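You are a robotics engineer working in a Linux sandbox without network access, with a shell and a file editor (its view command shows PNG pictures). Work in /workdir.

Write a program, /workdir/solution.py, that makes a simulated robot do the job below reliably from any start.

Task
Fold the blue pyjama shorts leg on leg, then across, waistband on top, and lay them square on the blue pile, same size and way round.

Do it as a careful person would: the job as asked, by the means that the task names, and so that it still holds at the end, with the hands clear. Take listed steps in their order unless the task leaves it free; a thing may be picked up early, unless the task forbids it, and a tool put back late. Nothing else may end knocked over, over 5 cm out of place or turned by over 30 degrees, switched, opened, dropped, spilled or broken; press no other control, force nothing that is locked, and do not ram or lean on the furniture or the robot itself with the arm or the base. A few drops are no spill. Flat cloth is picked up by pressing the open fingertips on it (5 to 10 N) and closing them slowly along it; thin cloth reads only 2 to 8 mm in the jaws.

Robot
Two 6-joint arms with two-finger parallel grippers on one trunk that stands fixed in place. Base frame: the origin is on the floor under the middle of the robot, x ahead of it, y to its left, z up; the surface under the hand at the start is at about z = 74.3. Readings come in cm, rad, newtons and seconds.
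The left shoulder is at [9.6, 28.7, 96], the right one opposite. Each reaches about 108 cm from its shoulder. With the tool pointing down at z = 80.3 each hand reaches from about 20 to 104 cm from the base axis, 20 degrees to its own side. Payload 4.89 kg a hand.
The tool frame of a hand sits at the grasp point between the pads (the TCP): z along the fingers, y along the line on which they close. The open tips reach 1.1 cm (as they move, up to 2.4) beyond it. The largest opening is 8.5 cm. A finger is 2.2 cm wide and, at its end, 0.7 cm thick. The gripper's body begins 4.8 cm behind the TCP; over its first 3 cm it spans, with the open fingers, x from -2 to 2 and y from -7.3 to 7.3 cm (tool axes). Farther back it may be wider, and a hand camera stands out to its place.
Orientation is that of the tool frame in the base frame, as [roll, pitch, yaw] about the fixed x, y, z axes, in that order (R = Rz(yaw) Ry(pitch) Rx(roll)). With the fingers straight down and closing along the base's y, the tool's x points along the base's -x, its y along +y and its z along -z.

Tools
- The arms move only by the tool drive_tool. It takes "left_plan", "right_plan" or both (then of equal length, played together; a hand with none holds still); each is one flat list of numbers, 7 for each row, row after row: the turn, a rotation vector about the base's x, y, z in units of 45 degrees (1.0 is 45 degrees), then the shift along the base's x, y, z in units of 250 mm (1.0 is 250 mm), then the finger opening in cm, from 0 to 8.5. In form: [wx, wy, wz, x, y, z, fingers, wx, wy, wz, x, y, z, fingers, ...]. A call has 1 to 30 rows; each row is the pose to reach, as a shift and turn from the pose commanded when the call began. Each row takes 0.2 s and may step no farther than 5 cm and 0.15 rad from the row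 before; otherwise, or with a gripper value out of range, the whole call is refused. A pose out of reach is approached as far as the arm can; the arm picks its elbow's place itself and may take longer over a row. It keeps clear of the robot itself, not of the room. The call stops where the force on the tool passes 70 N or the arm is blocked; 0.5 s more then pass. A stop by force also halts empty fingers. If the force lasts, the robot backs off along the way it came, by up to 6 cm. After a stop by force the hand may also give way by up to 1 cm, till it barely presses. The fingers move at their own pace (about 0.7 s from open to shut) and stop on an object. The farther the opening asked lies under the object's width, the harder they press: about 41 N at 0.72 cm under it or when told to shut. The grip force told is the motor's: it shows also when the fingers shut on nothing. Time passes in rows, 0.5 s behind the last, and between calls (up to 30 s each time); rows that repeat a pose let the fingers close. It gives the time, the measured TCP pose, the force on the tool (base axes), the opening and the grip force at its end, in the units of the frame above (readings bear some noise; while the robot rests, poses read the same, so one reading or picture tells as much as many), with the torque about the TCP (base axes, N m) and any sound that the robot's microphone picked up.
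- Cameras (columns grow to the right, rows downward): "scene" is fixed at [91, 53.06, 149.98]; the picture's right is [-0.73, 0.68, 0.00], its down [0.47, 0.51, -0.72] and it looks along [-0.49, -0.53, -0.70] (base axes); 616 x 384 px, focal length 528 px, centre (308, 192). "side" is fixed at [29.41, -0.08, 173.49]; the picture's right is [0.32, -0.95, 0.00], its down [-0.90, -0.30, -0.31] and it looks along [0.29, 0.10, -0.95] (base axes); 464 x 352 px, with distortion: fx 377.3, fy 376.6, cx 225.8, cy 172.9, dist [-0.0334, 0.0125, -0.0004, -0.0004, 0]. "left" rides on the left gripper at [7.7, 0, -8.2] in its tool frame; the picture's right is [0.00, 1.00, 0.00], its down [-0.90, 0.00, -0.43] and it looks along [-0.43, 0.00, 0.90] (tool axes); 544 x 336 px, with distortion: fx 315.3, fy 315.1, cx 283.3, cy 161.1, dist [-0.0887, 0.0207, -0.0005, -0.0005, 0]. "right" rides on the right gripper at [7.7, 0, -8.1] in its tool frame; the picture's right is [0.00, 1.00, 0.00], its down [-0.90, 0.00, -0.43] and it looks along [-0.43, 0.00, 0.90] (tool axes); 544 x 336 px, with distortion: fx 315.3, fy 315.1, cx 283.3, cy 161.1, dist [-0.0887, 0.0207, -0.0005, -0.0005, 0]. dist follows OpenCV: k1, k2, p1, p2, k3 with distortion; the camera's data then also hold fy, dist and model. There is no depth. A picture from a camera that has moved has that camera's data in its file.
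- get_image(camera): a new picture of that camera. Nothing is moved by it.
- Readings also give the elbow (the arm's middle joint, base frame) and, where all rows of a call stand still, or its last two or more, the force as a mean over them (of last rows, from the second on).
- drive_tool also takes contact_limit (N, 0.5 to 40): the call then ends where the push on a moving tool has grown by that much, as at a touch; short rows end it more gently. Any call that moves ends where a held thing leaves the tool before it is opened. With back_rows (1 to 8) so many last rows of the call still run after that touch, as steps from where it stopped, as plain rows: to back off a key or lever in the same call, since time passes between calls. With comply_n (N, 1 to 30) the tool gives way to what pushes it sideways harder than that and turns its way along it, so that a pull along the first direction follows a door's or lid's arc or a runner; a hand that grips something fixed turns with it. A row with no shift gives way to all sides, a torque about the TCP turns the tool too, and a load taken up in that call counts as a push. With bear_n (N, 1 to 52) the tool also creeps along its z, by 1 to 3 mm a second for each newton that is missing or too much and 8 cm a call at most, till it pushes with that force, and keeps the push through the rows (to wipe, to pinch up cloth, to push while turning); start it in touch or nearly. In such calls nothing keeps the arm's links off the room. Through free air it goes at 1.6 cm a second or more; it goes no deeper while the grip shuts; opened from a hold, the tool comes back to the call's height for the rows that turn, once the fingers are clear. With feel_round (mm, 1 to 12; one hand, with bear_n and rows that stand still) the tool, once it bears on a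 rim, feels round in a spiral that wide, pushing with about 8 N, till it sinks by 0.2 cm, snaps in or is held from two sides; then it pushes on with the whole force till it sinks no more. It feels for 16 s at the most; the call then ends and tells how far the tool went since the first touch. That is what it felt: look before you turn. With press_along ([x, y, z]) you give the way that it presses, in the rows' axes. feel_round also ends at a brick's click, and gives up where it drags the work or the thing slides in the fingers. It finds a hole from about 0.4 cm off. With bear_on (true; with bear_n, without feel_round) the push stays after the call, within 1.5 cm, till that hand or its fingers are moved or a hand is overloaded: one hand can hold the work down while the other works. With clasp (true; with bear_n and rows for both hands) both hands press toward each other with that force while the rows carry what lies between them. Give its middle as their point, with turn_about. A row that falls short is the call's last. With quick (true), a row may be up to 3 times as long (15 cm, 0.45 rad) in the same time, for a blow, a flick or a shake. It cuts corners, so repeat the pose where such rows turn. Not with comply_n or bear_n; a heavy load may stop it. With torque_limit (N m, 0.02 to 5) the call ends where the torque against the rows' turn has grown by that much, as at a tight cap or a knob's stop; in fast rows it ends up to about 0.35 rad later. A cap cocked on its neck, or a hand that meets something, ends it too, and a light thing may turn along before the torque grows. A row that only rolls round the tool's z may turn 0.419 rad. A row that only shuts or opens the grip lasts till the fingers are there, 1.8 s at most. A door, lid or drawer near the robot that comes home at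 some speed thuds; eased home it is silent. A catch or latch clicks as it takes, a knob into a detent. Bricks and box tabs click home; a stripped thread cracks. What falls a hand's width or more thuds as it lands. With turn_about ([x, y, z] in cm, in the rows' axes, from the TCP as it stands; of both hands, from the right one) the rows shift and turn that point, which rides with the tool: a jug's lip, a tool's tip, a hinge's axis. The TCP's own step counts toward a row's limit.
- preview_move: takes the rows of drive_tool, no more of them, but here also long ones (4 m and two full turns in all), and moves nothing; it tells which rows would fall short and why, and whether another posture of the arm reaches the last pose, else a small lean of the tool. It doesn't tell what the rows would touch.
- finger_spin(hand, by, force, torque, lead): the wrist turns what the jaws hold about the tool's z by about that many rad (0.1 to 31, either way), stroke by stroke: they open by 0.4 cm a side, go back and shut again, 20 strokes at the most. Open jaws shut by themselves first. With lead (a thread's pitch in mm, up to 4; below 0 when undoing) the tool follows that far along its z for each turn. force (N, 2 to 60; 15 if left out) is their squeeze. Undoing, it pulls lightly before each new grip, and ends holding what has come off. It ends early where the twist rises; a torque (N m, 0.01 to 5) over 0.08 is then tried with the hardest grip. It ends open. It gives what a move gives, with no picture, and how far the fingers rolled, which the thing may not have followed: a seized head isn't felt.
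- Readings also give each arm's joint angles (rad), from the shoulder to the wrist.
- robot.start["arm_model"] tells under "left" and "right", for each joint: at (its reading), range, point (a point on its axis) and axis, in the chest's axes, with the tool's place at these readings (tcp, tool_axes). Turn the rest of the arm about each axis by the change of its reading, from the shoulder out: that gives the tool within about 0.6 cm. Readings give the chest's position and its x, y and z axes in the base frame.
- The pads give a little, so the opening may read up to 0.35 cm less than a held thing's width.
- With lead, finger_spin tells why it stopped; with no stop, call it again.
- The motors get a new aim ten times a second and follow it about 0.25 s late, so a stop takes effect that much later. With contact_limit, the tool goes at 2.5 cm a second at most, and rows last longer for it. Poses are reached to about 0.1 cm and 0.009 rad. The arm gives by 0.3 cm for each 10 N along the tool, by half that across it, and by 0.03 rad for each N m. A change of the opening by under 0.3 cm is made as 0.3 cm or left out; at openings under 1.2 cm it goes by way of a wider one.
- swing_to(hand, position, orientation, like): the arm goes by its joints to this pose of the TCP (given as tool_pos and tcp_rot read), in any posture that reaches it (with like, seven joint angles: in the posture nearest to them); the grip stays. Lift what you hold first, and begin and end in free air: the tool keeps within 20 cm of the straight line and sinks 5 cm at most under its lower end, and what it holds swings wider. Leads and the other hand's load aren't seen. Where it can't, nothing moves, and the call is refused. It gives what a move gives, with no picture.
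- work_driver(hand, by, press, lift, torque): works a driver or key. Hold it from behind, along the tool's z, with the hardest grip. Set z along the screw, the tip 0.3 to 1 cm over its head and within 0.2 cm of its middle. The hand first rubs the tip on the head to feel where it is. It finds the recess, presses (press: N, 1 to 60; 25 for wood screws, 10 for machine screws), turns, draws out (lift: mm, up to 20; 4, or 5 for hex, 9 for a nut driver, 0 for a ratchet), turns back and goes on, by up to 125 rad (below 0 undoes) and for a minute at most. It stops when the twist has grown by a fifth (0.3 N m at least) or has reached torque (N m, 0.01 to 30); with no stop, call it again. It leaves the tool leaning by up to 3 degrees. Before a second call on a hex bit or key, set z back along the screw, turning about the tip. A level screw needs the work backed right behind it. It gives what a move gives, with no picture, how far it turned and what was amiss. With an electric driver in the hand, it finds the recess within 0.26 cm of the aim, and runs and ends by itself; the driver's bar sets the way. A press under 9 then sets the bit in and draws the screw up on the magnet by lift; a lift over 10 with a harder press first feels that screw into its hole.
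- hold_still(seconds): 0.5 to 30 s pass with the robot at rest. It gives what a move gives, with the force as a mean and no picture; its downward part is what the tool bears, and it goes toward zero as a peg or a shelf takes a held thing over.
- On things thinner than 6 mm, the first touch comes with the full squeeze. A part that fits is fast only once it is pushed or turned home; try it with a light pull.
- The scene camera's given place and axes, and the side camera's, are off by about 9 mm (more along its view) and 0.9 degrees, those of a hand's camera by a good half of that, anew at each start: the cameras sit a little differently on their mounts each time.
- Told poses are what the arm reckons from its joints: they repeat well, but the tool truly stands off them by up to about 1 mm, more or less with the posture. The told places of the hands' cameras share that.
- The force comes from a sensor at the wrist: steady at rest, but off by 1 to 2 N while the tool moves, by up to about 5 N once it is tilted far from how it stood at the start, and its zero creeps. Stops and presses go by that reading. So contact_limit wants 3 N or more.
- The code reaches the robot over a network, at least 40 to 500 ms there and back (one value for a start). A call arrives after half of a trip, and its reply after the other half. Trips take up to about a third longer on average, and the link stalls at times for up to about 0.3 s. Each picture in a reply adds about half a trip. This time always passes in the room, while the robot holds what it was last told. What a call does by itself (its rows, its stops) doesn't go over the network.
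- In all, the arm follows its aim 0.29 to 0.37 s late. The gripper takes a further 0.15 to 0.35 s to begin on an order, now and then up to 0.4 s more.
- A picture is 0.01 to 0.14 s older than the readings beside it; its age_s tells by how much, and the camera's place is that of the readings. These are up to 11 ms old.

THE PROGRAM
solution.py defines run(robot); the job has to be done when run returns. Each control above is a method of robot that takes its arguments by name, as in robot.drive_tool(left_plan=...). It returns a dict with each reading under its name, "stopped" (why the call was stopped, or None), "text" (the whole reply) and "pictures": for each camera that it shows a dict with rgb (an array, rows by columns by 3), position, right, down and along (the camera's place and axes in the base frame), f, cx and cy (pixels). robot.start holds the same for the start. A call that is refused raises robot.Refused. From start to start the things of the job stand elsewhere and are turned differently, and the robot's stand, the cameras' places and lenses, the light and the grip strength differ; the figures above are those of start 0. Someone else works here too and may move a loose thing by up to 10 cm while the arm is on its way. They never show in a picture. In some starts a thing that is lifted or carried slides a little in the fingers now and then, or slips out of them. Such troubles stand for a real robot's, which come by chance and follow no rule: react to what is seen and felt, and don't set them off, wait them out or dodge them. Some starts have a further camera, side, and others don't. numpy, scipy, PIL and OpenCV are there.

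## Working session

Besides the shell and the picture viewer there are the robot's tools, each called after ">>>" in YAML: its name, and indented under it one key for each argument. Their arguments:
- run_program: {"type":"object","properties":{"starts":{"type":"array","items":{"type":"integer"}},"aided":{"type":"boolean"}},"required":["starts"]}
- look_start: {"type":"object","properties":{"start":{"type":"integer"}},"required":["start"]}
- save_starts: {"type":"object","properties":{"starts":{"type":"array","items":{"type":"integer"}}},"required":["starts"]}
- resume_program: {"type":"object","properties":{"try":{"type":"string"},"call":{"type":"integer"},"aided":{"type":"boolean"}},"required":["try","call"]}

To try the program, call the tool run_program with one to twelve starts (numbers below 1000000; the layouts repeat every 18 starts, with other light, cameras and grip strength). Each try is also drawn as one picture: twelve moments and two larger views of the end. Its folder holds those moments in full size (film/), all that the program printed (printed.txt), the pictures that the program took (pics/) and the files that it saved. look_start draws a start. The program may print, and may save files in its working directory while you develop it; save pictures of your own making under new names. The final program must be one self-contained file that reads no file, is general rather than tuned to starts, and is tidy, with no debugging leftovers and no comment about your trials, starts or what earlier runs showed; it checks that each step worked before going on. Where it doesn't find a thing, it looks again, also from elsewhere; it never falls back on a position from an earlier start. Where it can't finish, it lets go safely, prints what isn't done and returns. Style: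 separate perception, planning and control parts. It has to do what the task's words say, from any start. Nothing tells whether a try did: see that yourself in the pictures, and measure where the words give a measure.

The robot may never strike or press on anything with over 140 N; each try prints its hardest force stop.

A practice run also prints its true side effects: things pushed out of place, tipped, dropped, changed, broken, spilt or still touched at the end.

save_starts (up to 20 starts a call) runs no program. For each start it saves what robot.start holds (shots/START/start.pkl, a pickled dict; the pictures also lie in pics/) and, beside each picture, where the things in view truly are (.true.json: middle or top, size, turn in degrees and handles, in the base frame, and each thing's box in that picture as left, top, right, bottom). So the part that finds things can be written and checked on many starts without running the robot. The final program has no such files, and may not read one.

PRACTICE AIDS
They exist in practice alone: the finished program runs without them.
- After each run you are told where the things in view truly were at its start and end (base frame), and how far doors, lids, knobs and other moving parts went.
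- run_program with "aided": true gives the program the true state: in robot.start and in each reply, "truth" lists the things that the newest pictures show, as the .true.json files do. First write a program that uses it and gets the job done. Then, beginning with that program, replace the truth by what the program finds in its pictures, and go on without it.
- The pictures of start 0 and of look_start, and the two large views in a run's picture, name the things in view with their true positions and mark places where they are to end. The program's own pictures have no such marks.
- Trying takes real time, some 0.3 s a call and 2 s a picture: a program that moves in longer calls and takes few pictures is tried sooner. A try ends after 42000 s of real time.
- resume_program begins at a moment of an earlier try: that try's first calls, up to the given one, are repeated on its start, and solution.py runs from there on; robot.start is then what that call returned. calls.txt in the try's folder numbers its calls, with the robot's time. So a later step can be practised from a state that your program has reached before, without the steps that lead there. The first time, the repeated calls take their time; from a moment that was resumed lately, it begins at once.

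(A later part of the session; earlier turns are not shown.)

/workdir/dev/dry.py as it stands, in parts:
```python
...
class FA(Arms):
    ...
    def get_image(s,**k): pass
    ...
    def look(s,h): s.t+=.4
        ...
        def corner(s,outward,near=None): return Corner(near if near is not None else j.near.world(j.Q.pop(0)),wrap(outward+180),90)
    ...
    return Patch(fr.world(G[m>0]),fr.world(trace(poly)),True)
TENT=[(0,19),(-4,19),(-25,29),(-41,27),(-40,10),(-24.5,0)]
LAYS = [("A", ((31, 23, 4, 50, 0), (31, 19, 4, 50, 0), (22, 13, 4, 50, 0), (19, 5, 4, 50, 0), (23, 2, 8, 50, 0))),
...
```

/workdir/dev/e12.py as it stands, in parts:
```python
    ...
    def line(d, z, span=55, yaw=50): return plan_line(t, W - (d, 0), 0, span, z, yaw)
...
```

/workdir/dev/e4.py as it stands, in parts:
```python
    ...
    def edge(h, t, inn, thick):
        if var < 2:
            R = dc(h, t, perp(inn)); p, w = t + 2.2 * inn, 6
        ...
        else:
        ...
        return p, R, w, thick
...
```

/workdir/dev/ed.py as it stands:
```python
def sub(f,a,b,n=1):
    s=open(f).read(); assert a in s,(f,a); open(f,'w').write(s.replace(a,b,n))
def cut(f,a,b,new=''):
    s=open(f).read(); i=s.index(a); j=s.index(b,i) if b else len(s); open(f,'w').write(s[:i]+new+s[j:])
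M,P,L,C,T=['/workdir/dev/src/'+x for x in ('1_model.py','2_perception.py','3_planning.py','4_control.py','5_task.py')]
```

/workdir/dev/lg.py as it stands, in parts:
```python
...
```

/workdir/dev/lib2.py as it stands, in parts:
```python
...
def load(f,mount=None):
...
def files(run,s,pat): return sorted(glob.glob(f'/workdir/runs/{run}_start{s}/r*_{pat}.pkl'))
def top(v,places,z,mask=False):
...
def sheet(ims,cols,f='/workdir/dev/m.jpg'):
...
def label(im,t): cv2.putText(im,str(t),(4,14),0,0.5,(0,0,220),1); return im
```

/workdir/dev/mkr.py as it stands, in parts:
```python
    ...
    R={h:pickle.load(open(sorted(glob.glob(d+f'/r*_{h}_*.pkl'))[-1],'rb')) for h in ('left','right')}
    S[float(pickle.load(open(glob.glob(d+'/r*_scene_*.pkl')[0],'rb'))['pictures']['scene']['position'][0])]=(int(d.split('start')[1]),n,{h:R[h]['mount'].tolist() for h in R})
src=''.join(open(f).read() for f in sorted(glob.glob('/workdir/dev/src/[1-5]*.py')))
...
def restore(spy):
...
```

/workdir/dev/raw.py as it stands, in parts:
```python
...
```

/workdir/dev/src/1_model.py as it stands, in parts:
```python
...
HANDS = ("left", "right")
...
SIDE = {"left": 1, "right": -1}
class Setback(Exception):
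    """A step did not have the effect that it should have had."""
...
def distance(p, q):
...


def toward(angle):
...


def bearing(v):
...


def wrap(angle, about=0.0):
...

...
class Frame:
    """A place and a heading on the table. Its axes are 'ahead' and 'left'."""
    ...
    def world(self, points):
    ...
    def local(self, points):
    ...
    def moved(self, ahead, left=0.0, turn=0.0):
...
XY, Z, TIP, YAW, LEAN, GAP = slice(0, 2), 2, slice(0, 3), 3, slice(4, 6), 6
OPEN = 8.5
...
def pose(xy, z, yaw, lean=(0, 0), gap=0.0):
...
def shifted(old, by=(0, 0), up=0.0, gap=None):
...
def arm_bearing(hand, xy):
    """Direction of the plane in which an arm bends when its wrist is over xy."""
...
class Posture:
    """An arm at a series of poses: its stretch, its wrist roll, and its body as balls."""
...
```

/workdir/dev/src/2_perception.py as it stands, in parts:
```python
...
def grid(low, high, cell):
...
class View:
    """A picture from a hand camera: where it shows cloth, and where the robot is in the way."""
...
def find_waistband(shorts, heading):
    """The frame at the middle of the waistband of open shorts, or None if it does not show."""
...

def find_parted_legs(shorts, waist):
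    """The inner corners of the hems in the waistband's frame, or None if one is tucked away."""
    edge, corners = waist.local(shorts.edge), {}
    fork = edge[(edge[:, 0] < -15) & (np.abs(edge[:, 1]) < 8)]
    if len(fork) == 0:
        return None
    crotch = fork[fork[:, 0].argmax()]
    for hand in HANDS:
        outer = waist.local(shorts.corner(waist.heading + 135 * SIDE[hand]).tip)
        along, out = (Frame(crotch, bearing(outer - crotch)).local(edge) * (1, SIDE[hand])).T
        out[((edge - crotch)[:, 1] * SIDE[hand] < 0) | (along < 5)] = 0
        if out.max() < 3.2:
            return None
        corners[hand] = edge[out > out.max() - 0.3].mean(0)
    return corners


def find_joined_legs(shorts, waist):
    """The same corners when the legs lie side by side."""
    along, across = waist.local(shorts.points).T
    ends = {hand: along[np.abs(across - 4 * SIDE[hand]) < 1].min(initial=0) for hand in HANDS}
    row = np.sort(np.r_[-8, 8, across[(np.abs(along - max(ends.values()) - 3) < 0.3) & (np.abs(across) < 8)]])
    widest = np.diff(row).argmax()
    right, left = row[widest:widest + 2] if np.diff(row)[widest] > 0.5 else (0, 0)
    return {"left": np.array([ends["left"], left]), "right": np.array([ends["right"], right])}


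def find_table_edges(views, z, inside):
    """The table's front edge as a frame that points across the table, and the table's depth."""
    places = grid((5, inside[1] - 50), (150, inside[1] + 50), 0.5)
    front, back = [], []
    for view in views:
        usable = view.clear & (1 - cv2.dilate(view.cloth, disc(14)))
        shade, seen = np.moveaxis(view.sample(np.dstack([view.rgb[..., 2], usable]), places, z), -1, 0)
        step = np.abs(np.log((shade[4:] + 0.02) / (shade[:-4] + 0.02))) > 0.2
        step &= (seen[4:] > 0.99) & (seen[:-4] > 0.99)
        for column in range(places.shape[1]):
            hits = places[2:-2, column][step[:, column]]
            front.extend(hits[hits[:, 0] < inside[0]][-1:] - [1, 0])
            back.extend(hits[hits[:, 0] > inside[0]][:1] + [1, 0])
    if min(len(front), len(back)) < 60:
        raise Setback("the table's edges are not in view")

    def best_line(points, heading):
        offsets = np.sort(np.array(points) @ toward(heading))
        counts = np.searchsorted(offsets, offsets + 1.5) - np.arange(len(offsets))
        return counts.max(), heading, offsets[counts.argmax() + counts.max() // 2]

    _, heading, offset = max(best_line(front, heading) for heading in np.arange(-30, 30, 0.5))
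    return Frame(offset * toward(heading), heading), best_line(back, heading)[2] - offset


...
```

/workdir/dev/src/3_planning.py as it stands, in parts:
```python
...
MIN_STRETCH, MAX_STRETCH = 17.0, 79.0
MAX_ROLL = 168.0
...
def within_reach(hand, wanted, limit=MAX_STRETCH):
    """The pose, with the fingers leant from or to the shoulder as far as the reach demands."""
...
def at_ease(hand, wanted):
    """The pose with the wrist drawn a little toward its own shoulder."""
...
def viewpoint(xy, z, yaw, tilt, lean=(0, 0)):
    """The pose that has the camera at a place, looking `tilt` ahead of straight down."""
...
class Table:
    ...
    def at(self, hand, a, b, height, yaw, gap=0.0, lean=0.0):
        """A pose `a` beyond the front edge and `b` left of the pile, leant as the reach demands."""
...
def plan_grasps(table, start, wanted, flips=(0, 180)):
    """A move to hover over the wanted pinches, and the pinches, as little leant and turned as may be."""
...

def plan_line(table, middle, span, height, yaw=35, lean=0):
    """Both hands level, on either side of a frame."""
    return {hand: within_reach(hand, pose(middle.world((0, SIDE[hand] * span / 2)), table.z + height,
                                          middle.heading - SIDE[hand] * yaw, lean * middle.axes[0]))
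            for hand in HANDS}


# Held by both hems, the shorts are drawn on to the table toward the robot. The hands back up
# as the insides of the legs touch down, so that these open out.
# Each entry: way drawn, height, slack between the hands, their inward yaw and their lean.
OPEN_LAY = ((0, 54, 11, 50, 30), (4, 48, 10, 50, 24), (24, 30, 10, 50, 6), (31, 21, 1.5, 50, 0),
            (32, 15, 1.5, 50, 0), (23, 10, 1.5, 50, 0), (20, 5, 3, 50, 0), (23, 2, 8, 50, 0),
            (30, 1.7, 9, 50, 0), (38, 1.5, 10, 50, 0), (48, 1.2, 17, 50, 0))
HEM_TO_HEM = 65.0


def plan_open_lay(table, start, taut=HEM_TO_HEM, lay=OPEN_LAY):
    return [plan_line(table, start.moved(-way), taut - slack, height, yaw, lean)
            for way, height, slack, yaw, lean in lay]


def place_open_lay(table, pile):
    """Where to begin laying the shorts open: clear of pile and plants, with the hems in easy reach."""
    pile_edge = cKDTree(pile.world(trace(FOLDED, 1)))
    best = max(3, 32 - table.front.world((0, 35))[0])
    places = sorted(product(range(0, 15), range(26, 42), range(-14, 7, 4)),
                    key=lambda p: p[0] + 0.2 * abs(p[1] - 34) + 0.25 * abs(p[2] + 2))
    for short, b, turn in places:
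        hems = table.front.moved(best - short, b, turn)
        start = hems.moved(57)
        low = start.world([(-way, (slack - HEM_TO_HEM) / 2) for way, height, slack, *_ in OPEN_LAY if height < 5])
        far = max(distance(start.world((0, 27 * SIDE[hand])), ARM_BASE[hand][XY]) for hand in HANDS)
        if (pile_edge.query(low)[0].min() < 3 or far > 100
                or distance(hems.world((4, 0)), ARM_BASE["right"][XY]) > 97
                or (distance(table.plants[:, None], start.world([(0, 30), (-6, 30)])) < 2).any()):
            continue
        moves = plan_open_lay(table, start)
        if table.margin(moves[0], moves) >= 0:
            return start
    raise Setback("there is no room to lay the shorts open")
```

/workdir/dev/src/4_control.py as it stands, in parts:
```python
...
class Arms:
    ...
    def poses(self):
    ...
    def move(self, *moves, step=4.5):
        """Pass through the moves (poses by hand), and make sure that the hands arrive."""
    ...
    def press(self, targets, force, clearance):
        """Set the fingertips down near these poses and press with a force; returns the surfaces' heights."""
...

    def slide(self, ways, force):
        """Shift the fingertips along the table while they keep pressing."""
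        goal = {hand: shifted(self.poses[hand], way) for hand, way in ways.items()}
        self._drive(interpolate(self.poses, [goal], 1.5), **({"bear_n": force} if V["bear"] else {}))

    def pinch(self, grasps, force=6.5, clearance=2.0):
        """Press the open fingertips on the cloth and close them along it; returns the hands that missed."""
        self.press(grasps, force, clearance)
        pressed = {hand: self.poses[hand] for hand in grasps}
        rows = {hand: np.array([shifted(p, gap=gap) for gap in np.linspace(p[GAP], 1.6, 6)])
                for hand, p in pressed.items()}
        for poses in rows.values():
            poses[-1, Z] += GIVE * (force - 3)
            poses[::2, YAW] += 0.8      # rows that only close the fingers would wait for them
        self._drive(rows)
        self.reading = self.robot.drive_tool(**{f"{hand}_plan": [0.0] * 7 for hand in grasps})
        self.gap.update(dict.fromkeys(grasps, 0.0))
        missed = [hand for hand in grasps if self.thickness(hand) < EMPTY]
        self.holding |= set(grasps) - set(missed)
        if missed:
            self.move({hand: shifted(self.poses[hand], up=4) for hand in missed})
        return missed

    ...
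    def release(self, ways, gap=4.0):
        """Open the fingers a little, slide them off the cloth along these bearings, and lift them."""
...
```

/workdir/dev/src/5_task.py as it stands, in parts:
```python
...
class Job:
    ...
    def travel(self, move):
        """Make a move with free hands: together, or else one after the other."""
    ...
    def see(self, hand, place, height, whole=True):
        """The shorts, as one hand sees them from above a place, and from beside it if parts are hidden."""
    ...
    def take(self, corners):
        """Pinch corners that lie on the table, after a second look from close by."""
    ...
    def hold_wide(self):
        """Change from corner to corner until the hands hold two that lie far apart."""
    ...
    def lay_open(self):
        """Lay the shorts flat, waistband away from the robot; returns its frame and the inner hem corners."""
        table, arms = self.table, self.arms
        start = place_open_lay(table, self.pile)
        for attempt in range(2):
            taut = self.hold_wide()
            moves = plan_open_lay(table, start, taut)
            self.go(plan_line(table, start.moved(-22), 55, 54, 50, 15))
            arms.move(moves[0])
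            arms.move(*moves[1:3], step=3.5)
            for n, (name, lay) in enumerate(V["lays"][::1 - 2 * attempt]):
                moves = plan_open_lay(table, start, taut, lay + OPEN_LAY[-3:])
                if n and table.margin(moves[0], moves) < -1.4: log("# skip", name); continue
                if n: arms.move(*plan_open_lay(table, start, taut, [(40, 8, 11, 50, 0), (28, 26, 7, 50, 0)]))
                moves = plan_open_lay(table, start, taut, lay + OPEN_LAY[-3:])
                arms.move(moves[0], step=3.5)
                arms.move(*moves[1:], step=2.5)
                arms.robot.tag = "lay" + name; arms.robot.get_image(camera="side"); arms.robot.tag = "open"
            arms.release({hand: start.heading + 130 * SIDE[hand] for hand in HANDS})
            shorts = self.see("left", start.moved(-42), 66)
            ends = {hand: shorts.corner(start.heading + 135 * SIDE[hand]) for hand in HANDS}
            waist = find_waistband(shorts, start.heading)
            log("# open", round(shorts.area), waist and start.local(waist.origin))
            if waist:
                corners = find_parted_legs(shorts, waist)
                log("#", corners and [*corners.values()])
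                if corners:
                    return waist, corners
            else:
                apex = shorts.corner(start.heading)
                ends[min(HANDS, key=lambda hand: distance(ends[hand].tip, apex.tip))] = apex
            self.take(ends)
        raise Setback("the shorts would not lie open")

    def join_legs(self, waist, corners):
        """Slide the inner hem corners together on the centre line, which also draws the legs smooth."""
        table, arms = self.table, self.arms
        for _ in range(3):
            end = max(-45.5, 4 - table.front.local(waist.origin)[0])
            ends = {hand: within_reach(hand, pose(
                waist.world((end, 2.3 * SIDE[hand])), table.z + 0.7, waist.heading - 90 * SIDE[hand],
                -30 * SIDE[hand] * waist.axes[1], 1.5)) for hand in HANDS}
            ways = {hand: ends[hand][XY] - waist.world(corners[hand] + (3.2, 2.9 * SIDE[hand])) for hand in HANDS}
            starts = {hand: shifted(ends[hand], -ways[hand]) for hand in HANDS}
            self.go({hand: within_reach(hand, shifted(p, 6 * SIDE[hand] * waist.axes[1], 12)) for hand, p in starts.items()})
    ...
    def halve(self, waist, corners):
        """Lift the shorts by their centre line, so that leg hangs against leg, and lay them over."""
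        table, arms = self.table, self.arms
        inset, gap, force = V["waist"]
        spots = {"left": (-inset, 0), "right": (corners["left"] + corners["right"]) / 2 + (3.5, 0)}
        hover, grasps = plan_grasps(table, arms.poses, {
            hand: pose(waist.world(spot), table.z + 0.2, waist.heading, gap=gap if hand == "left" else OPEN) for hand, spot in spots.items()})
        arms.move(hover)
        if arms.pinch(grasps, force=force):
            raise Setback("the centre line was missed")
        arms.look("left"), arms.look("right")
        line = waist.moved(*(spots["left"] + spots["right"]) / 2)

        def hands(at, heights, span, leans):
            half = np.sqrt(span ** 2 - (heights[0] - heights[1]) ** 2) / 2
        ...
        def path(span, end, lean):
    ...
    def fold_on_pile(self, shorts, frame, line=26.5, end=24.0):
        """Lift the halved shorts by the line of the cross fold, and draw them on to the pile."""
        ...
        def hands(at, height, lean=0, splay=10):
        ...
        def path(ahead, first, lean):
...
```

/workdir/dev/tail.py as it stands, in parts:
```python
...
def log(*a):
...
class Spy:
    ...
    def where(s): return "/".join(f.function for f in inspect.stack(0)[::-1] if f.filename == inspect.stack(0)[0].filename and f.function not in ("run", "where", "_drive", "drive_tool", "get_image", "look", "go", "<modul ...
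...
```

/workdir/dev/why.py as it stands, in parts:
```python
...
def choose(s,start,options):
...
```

```bash
cd /workdir/dev; python lg.py 025 | cut -c1-200; cat > sd.py <<'E'
# sd.py run starts regex cols cell : fixed-camera pictures warped to the table round the shorts
from lib2 import *
import re
run,starts,pat,cols,cell=sys.argv[1],sys.argv[2].split(','),sys.argv[3],int(sys.argv[4]),float(sys.argv[5]); ims=[]; R=np.array((28,33))
if starts==['all']: starts=sorted((d.split('start')[1] for d in glob.glob(f'/workdir/runs/{run}_*')),key=lambda x:int(x.split('_')[0]))
for s in starts:
    for f in files(run,s,'*'):
        if not re.search(pat,os.path.basename(f)): continue
        r=pickle.load(open(f,'rb')); h,p=list(r['pictures'].items())[0]; View._clear_of_robot=lambda *a,**k:None; v=View(p,h,None,np.zeros(6))
        T=[t for t in r['truth'] if 'neck' in t]
        if not T: continue
        c=np.array(T[0]['centre']); v.rgb=v.rgb/np.median(v.rgb[v.cloth>0],0)*(.35,.45,.7)
        ims.append(label(top(v,grid(c[:2]-R,c[:2]+R-1e-6,cell),75),s+' '+os.path.basename(f).split('_')[-1][:-4]))
    while len(ims)%cols: ims.append(ims[0]*0)
sheet(ims,cols)
E
python sd.py 025 all side_lay 8 0.45
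```

```text
0 t=85 v0 42:l0.39/40 54:r0.64/4 <lay_open <hold_wide <move <check_grips  there is no cloth in the right hand
1 t=317 v10 41:l0.43/13 53:r0.27/33 span42 69:l0.35/90 span65 # open 1546 [-6.23  3.03] # None 108:l0.41/18,r0.24/91 span62 # open 1544 [-6.15  0.3 ] # None 145:l0.32/90,r0.41/31 <lay_open  the shorts
2 t=306 v1 44:l0.43/61 56:r0.41/12 span42 73:l0.24/21 span66 # skip C # open 1536 [-7.53  2.75] # None 105:l0.31/72,r0.41/7 span63 # skip C # open 1468 [-7.73  1.12] # None 139:l0.36/10,r0.36/19 <lay_
4 t=272 v2 43:l0.36/94 55:r0.21/94 span41 73:l0.31/40 span65 # open 1505 [-7.58 -1.55] # None 108:l0.36/38,r0.21/94 span65 # open 1469 [-8.02 -1.09] # None 143:l0.31/94,r0.57/15 <lay_open  the shorts 
6 t=278 v3 44:l0.17/83 56:r0.32/84 span43 73:l0.43/10 span62 # open 1483 [-7.27  0.23] # None 107:l0.49/22,r0.43/12 span63 # open 1478 [-7.5   1.17] # None 142:l0.43/19,r0.32/83 <lay_open  the shorts 
7 t=303 v4 43:l0.3/67 55:r0.18/67 span41 72:l0.59/12 span62 # open 1435 [-8.09  1.37] # None 107:l0.41/22,r0.48/12 span65 # skip C # open 1318 [-10.98   1.34] # None 139:l0.44/10,r0.41/13 <lay_open  t
12 t=299 v5 42:l0.23/8 55:r0.28/85 span44 72:l0.39/29 span62 # open 1513 [-7.11  1.5 ] # None 110:l0.48/14,r0.37/85 span61 # open 1459 [-8.23  1.65] # None 147:l0.32/85,r0.32/85 <lay_open  the shorts 
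13 t=252 v6 41:l0.62/9 54:r0.31/13 span43 71:l0.35/53 span64 # skip C # open 1515 [-7.03  2.41] # None 104:l0.35/53,r0.31/53 span61 # open 1517 [-7.07  0.98] # None 142:l0.35/54,r0.31/53 <lay_open  th
14 t=238 v7 43:l0.25/35 55:r0.4/34 span43 71:l0.53/21 span63 # skip D # skip C # open 1522 [-7.1   3.21] # None 101:l0.59/3,r0.53/3 span62 # skip D # open 1410 [-9.34  1.37] # None 132:l0.4/35,r0.43/9
15 t=262 v11 44:l0.2/50 56:r0.36/55 span44 73:l0.36/53 span61 # open 1423 [-8.16  1.5 ] # None 109:l0.56/6,r0.43/55 span62 # open 1446 [-8.43  0.29] # None 146:l0.36/55,r0.4/55 <lay_open  the shorts w
16 t=290 v8 46:l0.6/9 58:r0.24/13 span44 74:l0.28/74 span62 # skip D # skip C # open 1459 [-7.63  2.83] # None 103:l0.36/73,r0.32/73 span61 # skip D # open 1402 [-9.42  1.74] # None 134:l0.44/9,r0.32/
17 t=277 v9 44:l0.16/75 57:r0.44/11 span43 74:l0.32/25 span64 # open 1511 [-7.22  0.26] # None 109:l0.28/75,r0.4/26 span63 # open 1479 [-8.56 -0.14] # None 144:l0.28/75,r0.4/13 <lay_open  the shorts w
```

View /workdir/dev/m.jpg

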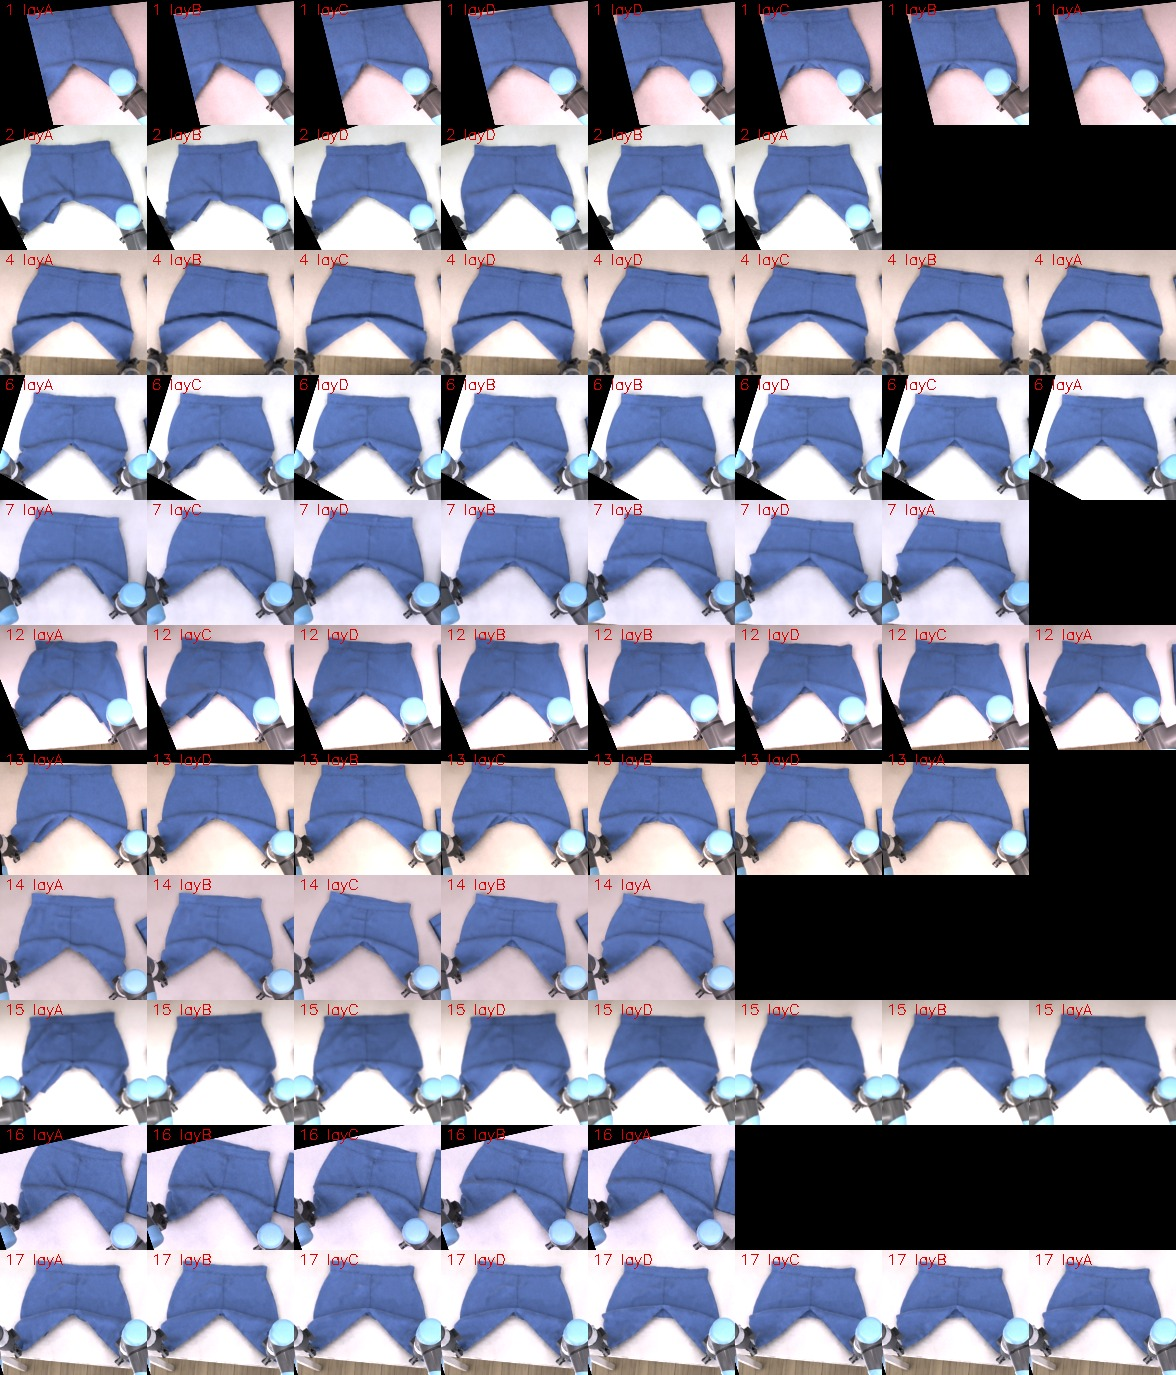

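```bash
cd /workdir/dev
python - <<'E'
from ed import *
sub('mkr.py',"""pickle.load(open(glob.glob(d+'/r*_scene_*.pkl')[0],'rb'))""","""pickle.load(open('/workdir/shots/%s/start.pkl'%d.split('start')[1],'rb'))""")
E
cat > e14.py <<'E'
V = dict(bear=0)
def go(spy):
    j, s = restore(spy); a, t = j.arms, j.table; T = a.span + .5
    start = place_open_lay(t, j.pile)
    def lay(*w, step=2.5): a.move(*plan_open_lay(t, start, T, w), step=step)
    def pic(n): spy.tag = n; spy.get_image("scene")
    j.go(plan_line(t, start.moved(-22), 55, 54, 50, 15)); lay(OPEN_LAY[0], step=4.5); pic("hang"); lay(*OPEN_LAY[1:3], step=3.5)
    for w in ((31, 21, 1.5), (32, 15, 1.5), (23, 10, 1.5), (20, 5, 3), (23, 2, 8), (38, 1.5, 10)):
        lay(w + (50, 0)); pic("w%d-%d" % w[:2])
    lay((34, 12, 8, 50, 0), (33, 26, 6, 50, 0), step=4); pic("up")
    for w in ((40, 21, 1.5), (38, 14, 1.5), (33, 8, 1.5), (30, 2, 4)):
        lay(w + (50, 0)); pic("w%d-%d" % w[:2])
E
python mkr.py 025 e14.py; grep -B2 -A1 "^span" ../runs/025_start4/log.txt | cut -c1-120
```

```text
57 t=88 open:lay_open/hold_wide/tighten/tighten/feel n=30 | l [ 58.1   40.37 124.5 ] F[ 0.2 -2.3 -1.6] w0.36 g94.4 | r [
58 t=89 open:lay_open/hold_wide/tighten/tighten/move n=1 | l [ 58.09  39.95 124.49] F[ 0.2 -1.  -1.8] w0.36 g94.8 | r [ 
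span 41.14460308269885
59 t=92 open:lay_open/hold_wide/move n=11 | l [85.11 38.89 96.57] F[ 0.7 -1.7 -1.5] w0.36 g95.1 | r [83.56 -2.26 96.55] 
--
75 t=122 open:lay_open/hold_wide/tighten/tighten/feel n=20 | l [ 58.5   52.5  124.23] F[-0.1 -2.5 -1.5] w0.31 g41.5 | r 
76 t=123 open:lay_open/hold_wide/tighten/tighten/move n=1 | l [ 58.52  52.06 124.3 ] F[ 0.3 -2.1 -1.4] w0.31 g40.8 | r [
span 65.46180001154558
77 t=125 open:lay_open/move n=6 | l [ 81.53  46.74 130.26] F[ 0.6 -0.8 -2.4] w0.31 g41.0 | r [ 77.41  -8.28 130.18] F[ 0
--
110 t=200 open:lay_open/hold_wide/tighten/tighten/feel n=20 | l [ 58.56  52.45 124.26] F[ 0.6 -2.5 -1.4] w0.36 g37.6 | r
111 t=201 open:lay_open/hold_wide/tighten/tighten/move n=1 | l [ 58.55  51.93 124.3 ] F[ 0.6 -2.2 -1.4] w0.36 g38.5 | r 
span 65.04706250745994
112 t=203 open:lay_open/move n=6 | l [ 81.47  46.87 130.51] F[ 1.3 -0.3 -1.4] w0.36 g37.6 | r [ 77.42  -8.32 130.26] F[ 
```

>>> resume_program:
  try: "025_start4"
  call: 76
  aided: true

```text
start 4: the program ran to its end; ended at 152 s after 27 calls; force stops 0; side effects: pyjama shorts is still touched; picture: runs/026_start4/film.png
truly, at the start (base frame, cm): blue pyjama shorts middle [72.8, 13.1, 76.6], its own corners (two of the hem, then the upper outer ends) [[75.2, 20.8, 74.1], [76.9, 3.3, 74.1], [72.3, 14.1, 76.1], [75.2, 15.3, 76.8]], the middle of its top edge [76.5, 20.5, 76.4], 21% lying open; folded pyjama shorts middle [81.9, -30.1, 76.4], turned -74.0 degrees
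truly, at the end (base frame, cm): blue pyjama shorts middle [72.7, 18.3, 74.9], its own corners (two of the hem, then the upper outer ends) [[73.6, 51.0, 76.3], [68.3, -14.4, 75.8], [85.8, -1.4, 75.3], [89.5, 35.4, 74.9]], the middle of its top edge [88.5, 17.0, 74.4], 54% lying open; folded pyjama shorts middle [79.8, -29.6, 74.8], turned -77.0 degrees; folded pyjama shorts middle [81.9, -30.1, 76.4], turned -74.0 degrees
```

```bash
cd /workdir/dev; python raw.py 026 4 scene 4 0.68
```

```text
(no output)
```

View /workdir/dev/m.jpg

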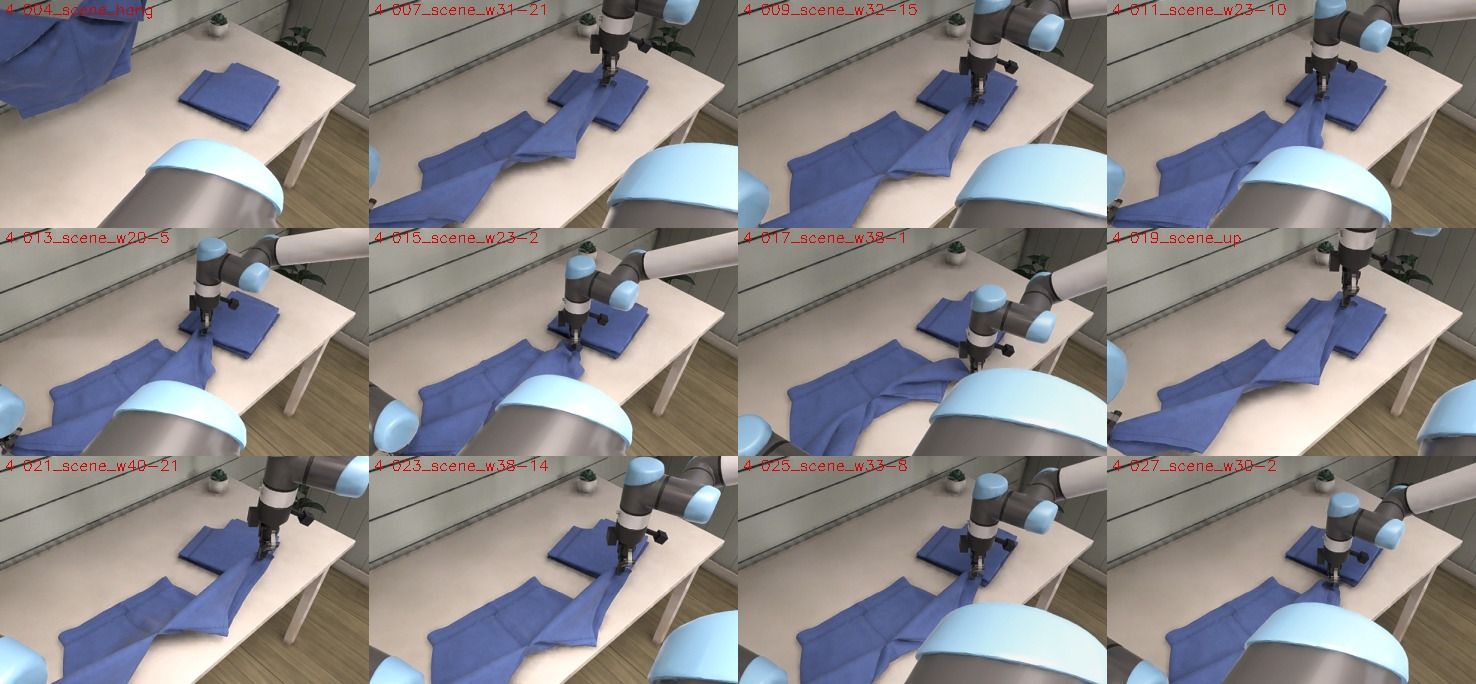

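```bash
cd /workdir/dev; for s in 4 17; do grep -B1 "slide n=" ../runs/024_start$s/log.txt | cut -c1-170; done; python raw.py 024 4 'r083|join' 4 0.68; cp m.jpg m1.jpg; python - <<'E'
import cv2,numpy as np
im=cv2.imread('/workdir/runs/026_start4/film.png')[600:]; a=cv2.imread('m1.jpg'); cv2.imwrite('m.jpg',np.vstack([a,cv2.resize(im,(a.shape[1],400*a.shape[1]//1280))]))
E
```

```text
89 t=152 join:join_legs/press/move n=1 | l [59.79 34.84 76.83] F[-0.2 -1.2  5.3] w1.43 g0.1 
90 t=154 join:join_legs/slide n=10 | l [58.53 24.7  77.17] F[-0.7  0.2 -0.4] w1.43 g0.3 | r [58.29 16.85 77.65] F[ 1.8 -1.6  0. ] w1.48 g0.0 
--
98 t=168 join:join_legs/press/move n=1 | l [58.65 28.22 76.86] F[ 0.  -0.6  3.5] w1.43 g0.1 | r [57.14 14.87 76.85] F[ 1.7 -0.6  3.5] w1.48 g0.1 
99 t=169 join:join_legs/slide n=3 | l [58.58 24.78 77.29] F[-0.8 -0.4 -0.6] w1.43 g0.0 | r [58.4  17.17 77.05] F[ 1.6 -1.2 -0.5] w1.48 g0.1 
--
108 t=183 join:join_legs/press/move n=1 | r [57.44 16.43 76.83] F[ 1.8 -0.3  5. ] w1.43 g0.0 
109 t=184 join:join_legs/slide n=2 | l [58.55 24.65 76.98] F[-0.4 -0.3 -0.4] w1.48 g0.0 | r [58.38 17.32 76.85] F[ 1.1 -1.9  2.7] w1.43 g0.1 
91 t=149 join:join_legs/press/move n=1 | r [61.85  2.78 77.03] F[-0.4 -2.3  4. ] w1.52 g0.1 
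92 t=151 join:join_legs/slide n=9 | l [57.55 19.11 77.01] F[1.2 3.1 6.1] w1.44 g0.1 | r [57.05 11.83 77.03] F[ 0.9 -4.1  3.7] w1.52 g0.1 
```

View /workdir/dev/m.jpg

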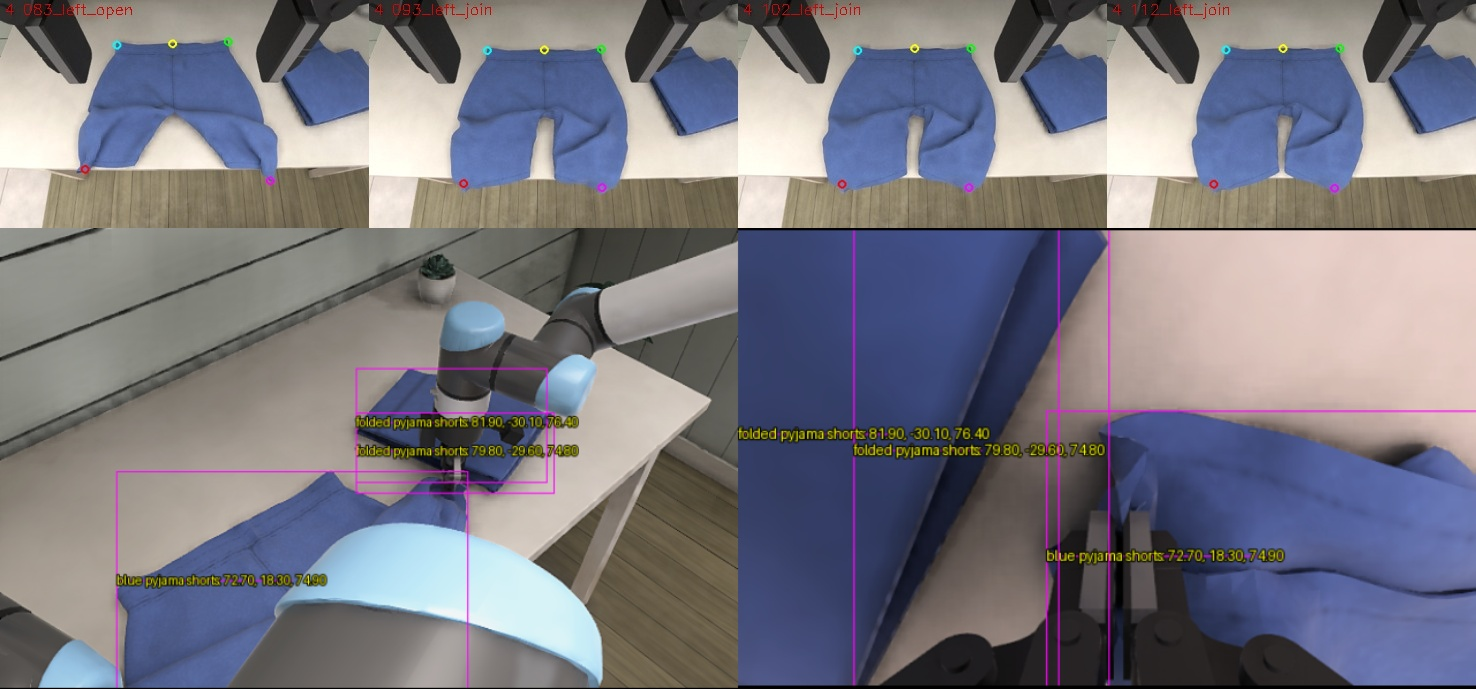

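```bash
cd /workdir/dev
python - <<'E'
from ed import *
cut(P,'def find_parted_legs','def find_table_edges','''def find_parted_legs(shorts, waist):
    """Frames at the inner corners of the hems that point up the legs, or None if one is tucked away."""
    along, across = waist.local(shorts.edge).T
    crotch = along[(along < -12) & (np.abs(across) < 6)].max(initial=-99)
    legs = {}
    for hand in HANDS:
        depth = np.where(across * SIDE[hand] > 0, crotch - along, 0)
        tip = shorts.edge[depth > depth.max() - 0.3].mean(0)
        outward = SIDE[hand] * (across - waist.local(tip)[1])
        hem = shorts.edge[(np.abs(distance(shorts.edge, tip) - 14) < 2) & (outward > 3)]
        if depth.max() < 6 or abs(waist.local(tip)[1]) > 24 or len(hem) == 0:
            return None
        legs[hand] = Frame(tip, wrap(bearing(hem.mean(0) - tip) - 90 * SIDE[hand], waist.heading))
    return legs


def find_joined_legs(shorts, waist):
    """The same frames when the legs lie side by side."""
    along, across = waist.local(shorts.points).T
    ends = [along[np.abs(across - 4 * SIDE[hand]) < 1].min(initial=0) for hand in HANDS]
    row = np.sort(np.r_[-8, 8, across[(np.abs(along - max(ends) - 3) < 0.3) & (np.abs(across) < 8)]])
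    widest = np.diff(row).argmax()
    sides = row[[widest + 1, widest]] if np.diff(row)[widest] > 0.5 else (0, 0)
    return {hand: waist.moved(end, side) for hand, end, side in zip(HANDS, ends, sides)}


''')
cut(L,'# Held by both hems','def place_open_lay','''# Held by both hems, the shorts are drawn on to the table toward the robot. The hands back up
# as the insides of the legs touch down, so that these open out.
# Each entry: way drawn, height, slack between the hands.
OPEN_LAY = ((0, 54, 10), (4, 48, 10), (24, 30, 9), (32, 21, 2.5), (33, 15.5, 2.5), (27, 9, 2.5), (25, 4.5, 3))


def plan_open_lay(table, start, taut=64):
    return [plan_line(table, start.moved(-way), taut - slack, height, 50, max(0, height - 24))
            for way, height, slack in OPEN_LAY]


''')
cut(L,'        low = start.world','        far = max','''        low = start.world([(-way, -28) for way in range(20, 50, 3)])
''')
cut(C,'    def slide(','    def pinch(','''    def slide(self, starts, ends, force):
        """Press the fingertips on the cloth, and shift and turn it along what it lies on."""
        self.press(starts, force, 2)
        ends = {hand: shifted(p, up=self.poses[hand][Z] - p[Z]) for hand, p in ends.items()}
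        self.move(ends, step=1.5)
        self.move({hand: shifted(p, up=4) for hand, p in ends.items()},
                  {hand: at_ease(hand, shifted(p, up=10)) for hand, p in ends.items()})

''')
cut(T,'        for attempt in range(2):\n            taut','        hover, grasps = plan_grasps(table, arms.poses, {\n            hand: pose(waist','''        for attempt in range(2):
            moves = plan_open_lay(table, start, self.hold_wide())
            self.go(plan_line(table, start.moved(-22), 55, 54, 50, 15))
            arms.move(moves[0])
            arms.move(*moves[1:4], step=3.5)
            arms.move(*moves[4:], step=2.5)
            arms.release({hand: start.heading + 110 * SIDE[hand] for hand in HANDS})
            shorts = self.see("left", start.moved(-38), 62)
            ends = {hand: shorts.corner(start.heading + 100 * SIDE[hand], moves[-1][hand][XY]) for hand in HANDS}
            waist = find_waistband(shorts, start.heading)
            log("# open", round(shorts.area), waist and start.local(waist.origin))
            if waist:
                legs = find_parted_legs(shorts, waist)
                log("#", legs and [(waist.local(f.origin).round().tolist(), round(f.heading - waist.heading)) for f in legs.values()])
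                if legs:
                    return waist, legs
            else:
                apex = shorts.corner(start.heading)
                ends[min(HANDS, key=lambda hand: distance(ends[hand].tip, apex.tip))] = apex
            self.take(ends)
        raise Setback("the shorts would not lie open")

    def join_legs(self, waist, legs):
        """Swing the legs by their hems until they lie side by side on the centre line."""
        table, arms = self.table, self.arms
        for _ in range(3):
            joint = waist.moved(max(-48.5, -table.front.local(waist.origin)[0]))
            starts = {hand: leg.moved(3, 9 * SIDE[hand]) for hand, leg in legs.items()}
            ends = {hand: joint.moved(3, 8.5 * SIDE[hand]) for hand in HANDS}
            hover, starts, ends = plan_slide(table, arms.poses, starts, ends)
            arms.move(hover)
            arms.slide(starts, ends, 8)
            shorts = self.see("left", waist.moved(-35), 66)
            band = find_waistband(shorts, waist.heading)
            if not band:
                break
            waist = Frame(band.origin, bearing(band.origin - joint.origin))
            legs = find_joined_legs(shorts, waist)
            left, right = (waist.local(leg.origin) for leg in legs.values())
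            log("# joined", round(shorts.area), left, right)
            if np.abs(left - right).max() < 1.9:
                return waist, (left + right) / 2
        raise Setback("the legs would not lie side by side")

    def halve(self, waist, joint):
        """Lift the shorts by their centre line, so that leg hangs against leg, and lay them over."""
        table, arms = self.table, self.arms
        inset, gap, force = V["waist"]
        spots = {"left": (-inset, 0), "right": joint + (3.5, 0)}
''')
sub(L,'def plan_line(','''def plan_slide(table, start, starts, ends):
    """Moves to hover over frames on the table, to touch them with both fingertips, and to shift them."""
    def touch(hand, at, twist, lean):
        yaw = wrap(ends[hand].heading + twist, arm_bearing(hand, ends[hand].origin)) + at.heading - ends[hand].heading
        return pose(at.origin, table.z + 0.2 + 0.02 * abs(lean), yaw, lean * toward(yaw), OPEN)

    changes = sorted(product((0, 180, 15, -15), range(-40, 51, 10)), key=lambda c: min(abs(c[0]), 35) + abs(c[1]))
    options = []
    for hand in starts:
        pairs = [np.array([touch(hand, at[hand], *change) for at in (starts, ends)]) for change in changes]
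        arms = [Posture(hand, pair) for pair in pairs]
        options.append([(rank, pair) for rank, (pair, arm) in enumerate(zip(pairs, arms))
                        if arm.stretch.max() < MAX_STRETCH + 1 and arm.stretch.min() > MIN_STRETCH + 3
                        and np.abs(arm.roll).max() < MAX_ROLL - 10][:10])
    choices = (dict(zip(starts, (pair for _, pair in ranked)))
               for ranked in sorted(product(*options), key=lambda ranked: sum(r for r, _ in ranked)))
    return table.choose(start, ([{hand: within_reach(hand, shifted(pair[0], up=10)) for hand, pair in pairs.items()},
                                 *({hand: pair[i] for hand, pair in pairs.items()} for i in (0, 1))]
                                for pairs in choices))


def plan_line(''')
sub('dry.py','TENT=[(0,19),(-4,19),(-25,29),(-41,27),(-40,10),(-24.5,0)]','TENT=[(0,19),(-4,19),(-17,31),(-35,14),(-21,0)]')
open('e14.py','w').write('''V = dict(drag=38, waist=(5, 8.5, 12), skew=6, cross=(1.5, 8.5, 14))
def go(spy):
    j, s = restore(spy); a, t = j.arms, j.table; T = a.span + .5
    j.hold_wide = lambda: T
    def tag(t): spy.tag = t
    old = a.tighten
    def tighten(*x): old(*x); spy.get_image("scene")
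    a.tighten = tighten
    tag("open"); r = j.lay_open()
    tag("join"); r = j.join_legs(*r)
    tag("halve"); r = j.halve(*r)
    tag("cross"); j.fold_on_pile(*r)
    tag("end"); c = j.pile.world((-13.5, -15))
    j.travel({"left": j.table.at("left", 15, 35, 25, 0, OPEN), "right": within_reach("right", viewpoint(c, j.table.z + 40, 90, 5))}); a.look("right")
''')
E
time python why.py | cut -c1-200; python mkr.py 025 e14.py
```

```text
  MARGIN -0.6 halve ['move', 'release', 'halve'] 8
0 ok 149 [ 1. 33.] -6 0.2 (0, 2, 40) [14.   -4.58]
1 ok 151 [-0. 41.] 6 0.4 (0, 2, 60) [11.   -4.58]
  MARGIN -0.7 open ['move', 'lay_open', '<module>'] 14
2 ok 150 [ 7.71 31.  ] 2 0.1 (0, 2, 0) [14.   -4.58]
4 ok 149 [-9. 32.] -2 0.1 (0, 2, 60) [ 6.   -4.58]
  MARGIN -0.7 halve ['move', 'release', 'halve'] 8
6 ok 151 [ 1. 34.] -2 0.0 (0, 2, 20) [-5.   -4.58]
  MARGIN -0.9 halve ['move', 'release', 'halve'] 8
7 ok 149 [ 3.05 34.  ] -2 0.0 (0, 2, 20) [14.   -4.58]
  MARGIN -1.1 halve ['move', 'release', 'halve'] 8
12 ok 150 [-2. 37.] -10 0.0 (0, 2, 60) [ 2.   -4.58]
  MARGIN -0.3 halve ['move', 'release', 'halve'] 9
13 ok 149 [ 8.19 32.  ] -2 0.0 (0, 2, 0) [14.   -4.58]
  MARGIN -3.1 cross ['move', 'release', 'fold_on_pile'] 8
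14 ok 150 [ 0.96 34.  ] -6 0.4 (0, 2, 0) [14.   -4.58]
15 ok 151 [ 3. 34.] -2 0.0 (0, 2, 0) [14.   -4.58]
  MARGIN -0.9 halve ['move', 'halve', '<module>'] 17
  MARGIN -1.6 halve ['move', 'release', 'halve'] 8
16 ok 150 [-11.  37.] -10 0.1 (0, -2, 60) [14.   -4.58]
17 ok 149 [-6. 34.] 2 0.1 (0, 2, 40) [-8.   -4.58]
real	0m15.207s
user	0m15.303s
sys	0m0.060s
```

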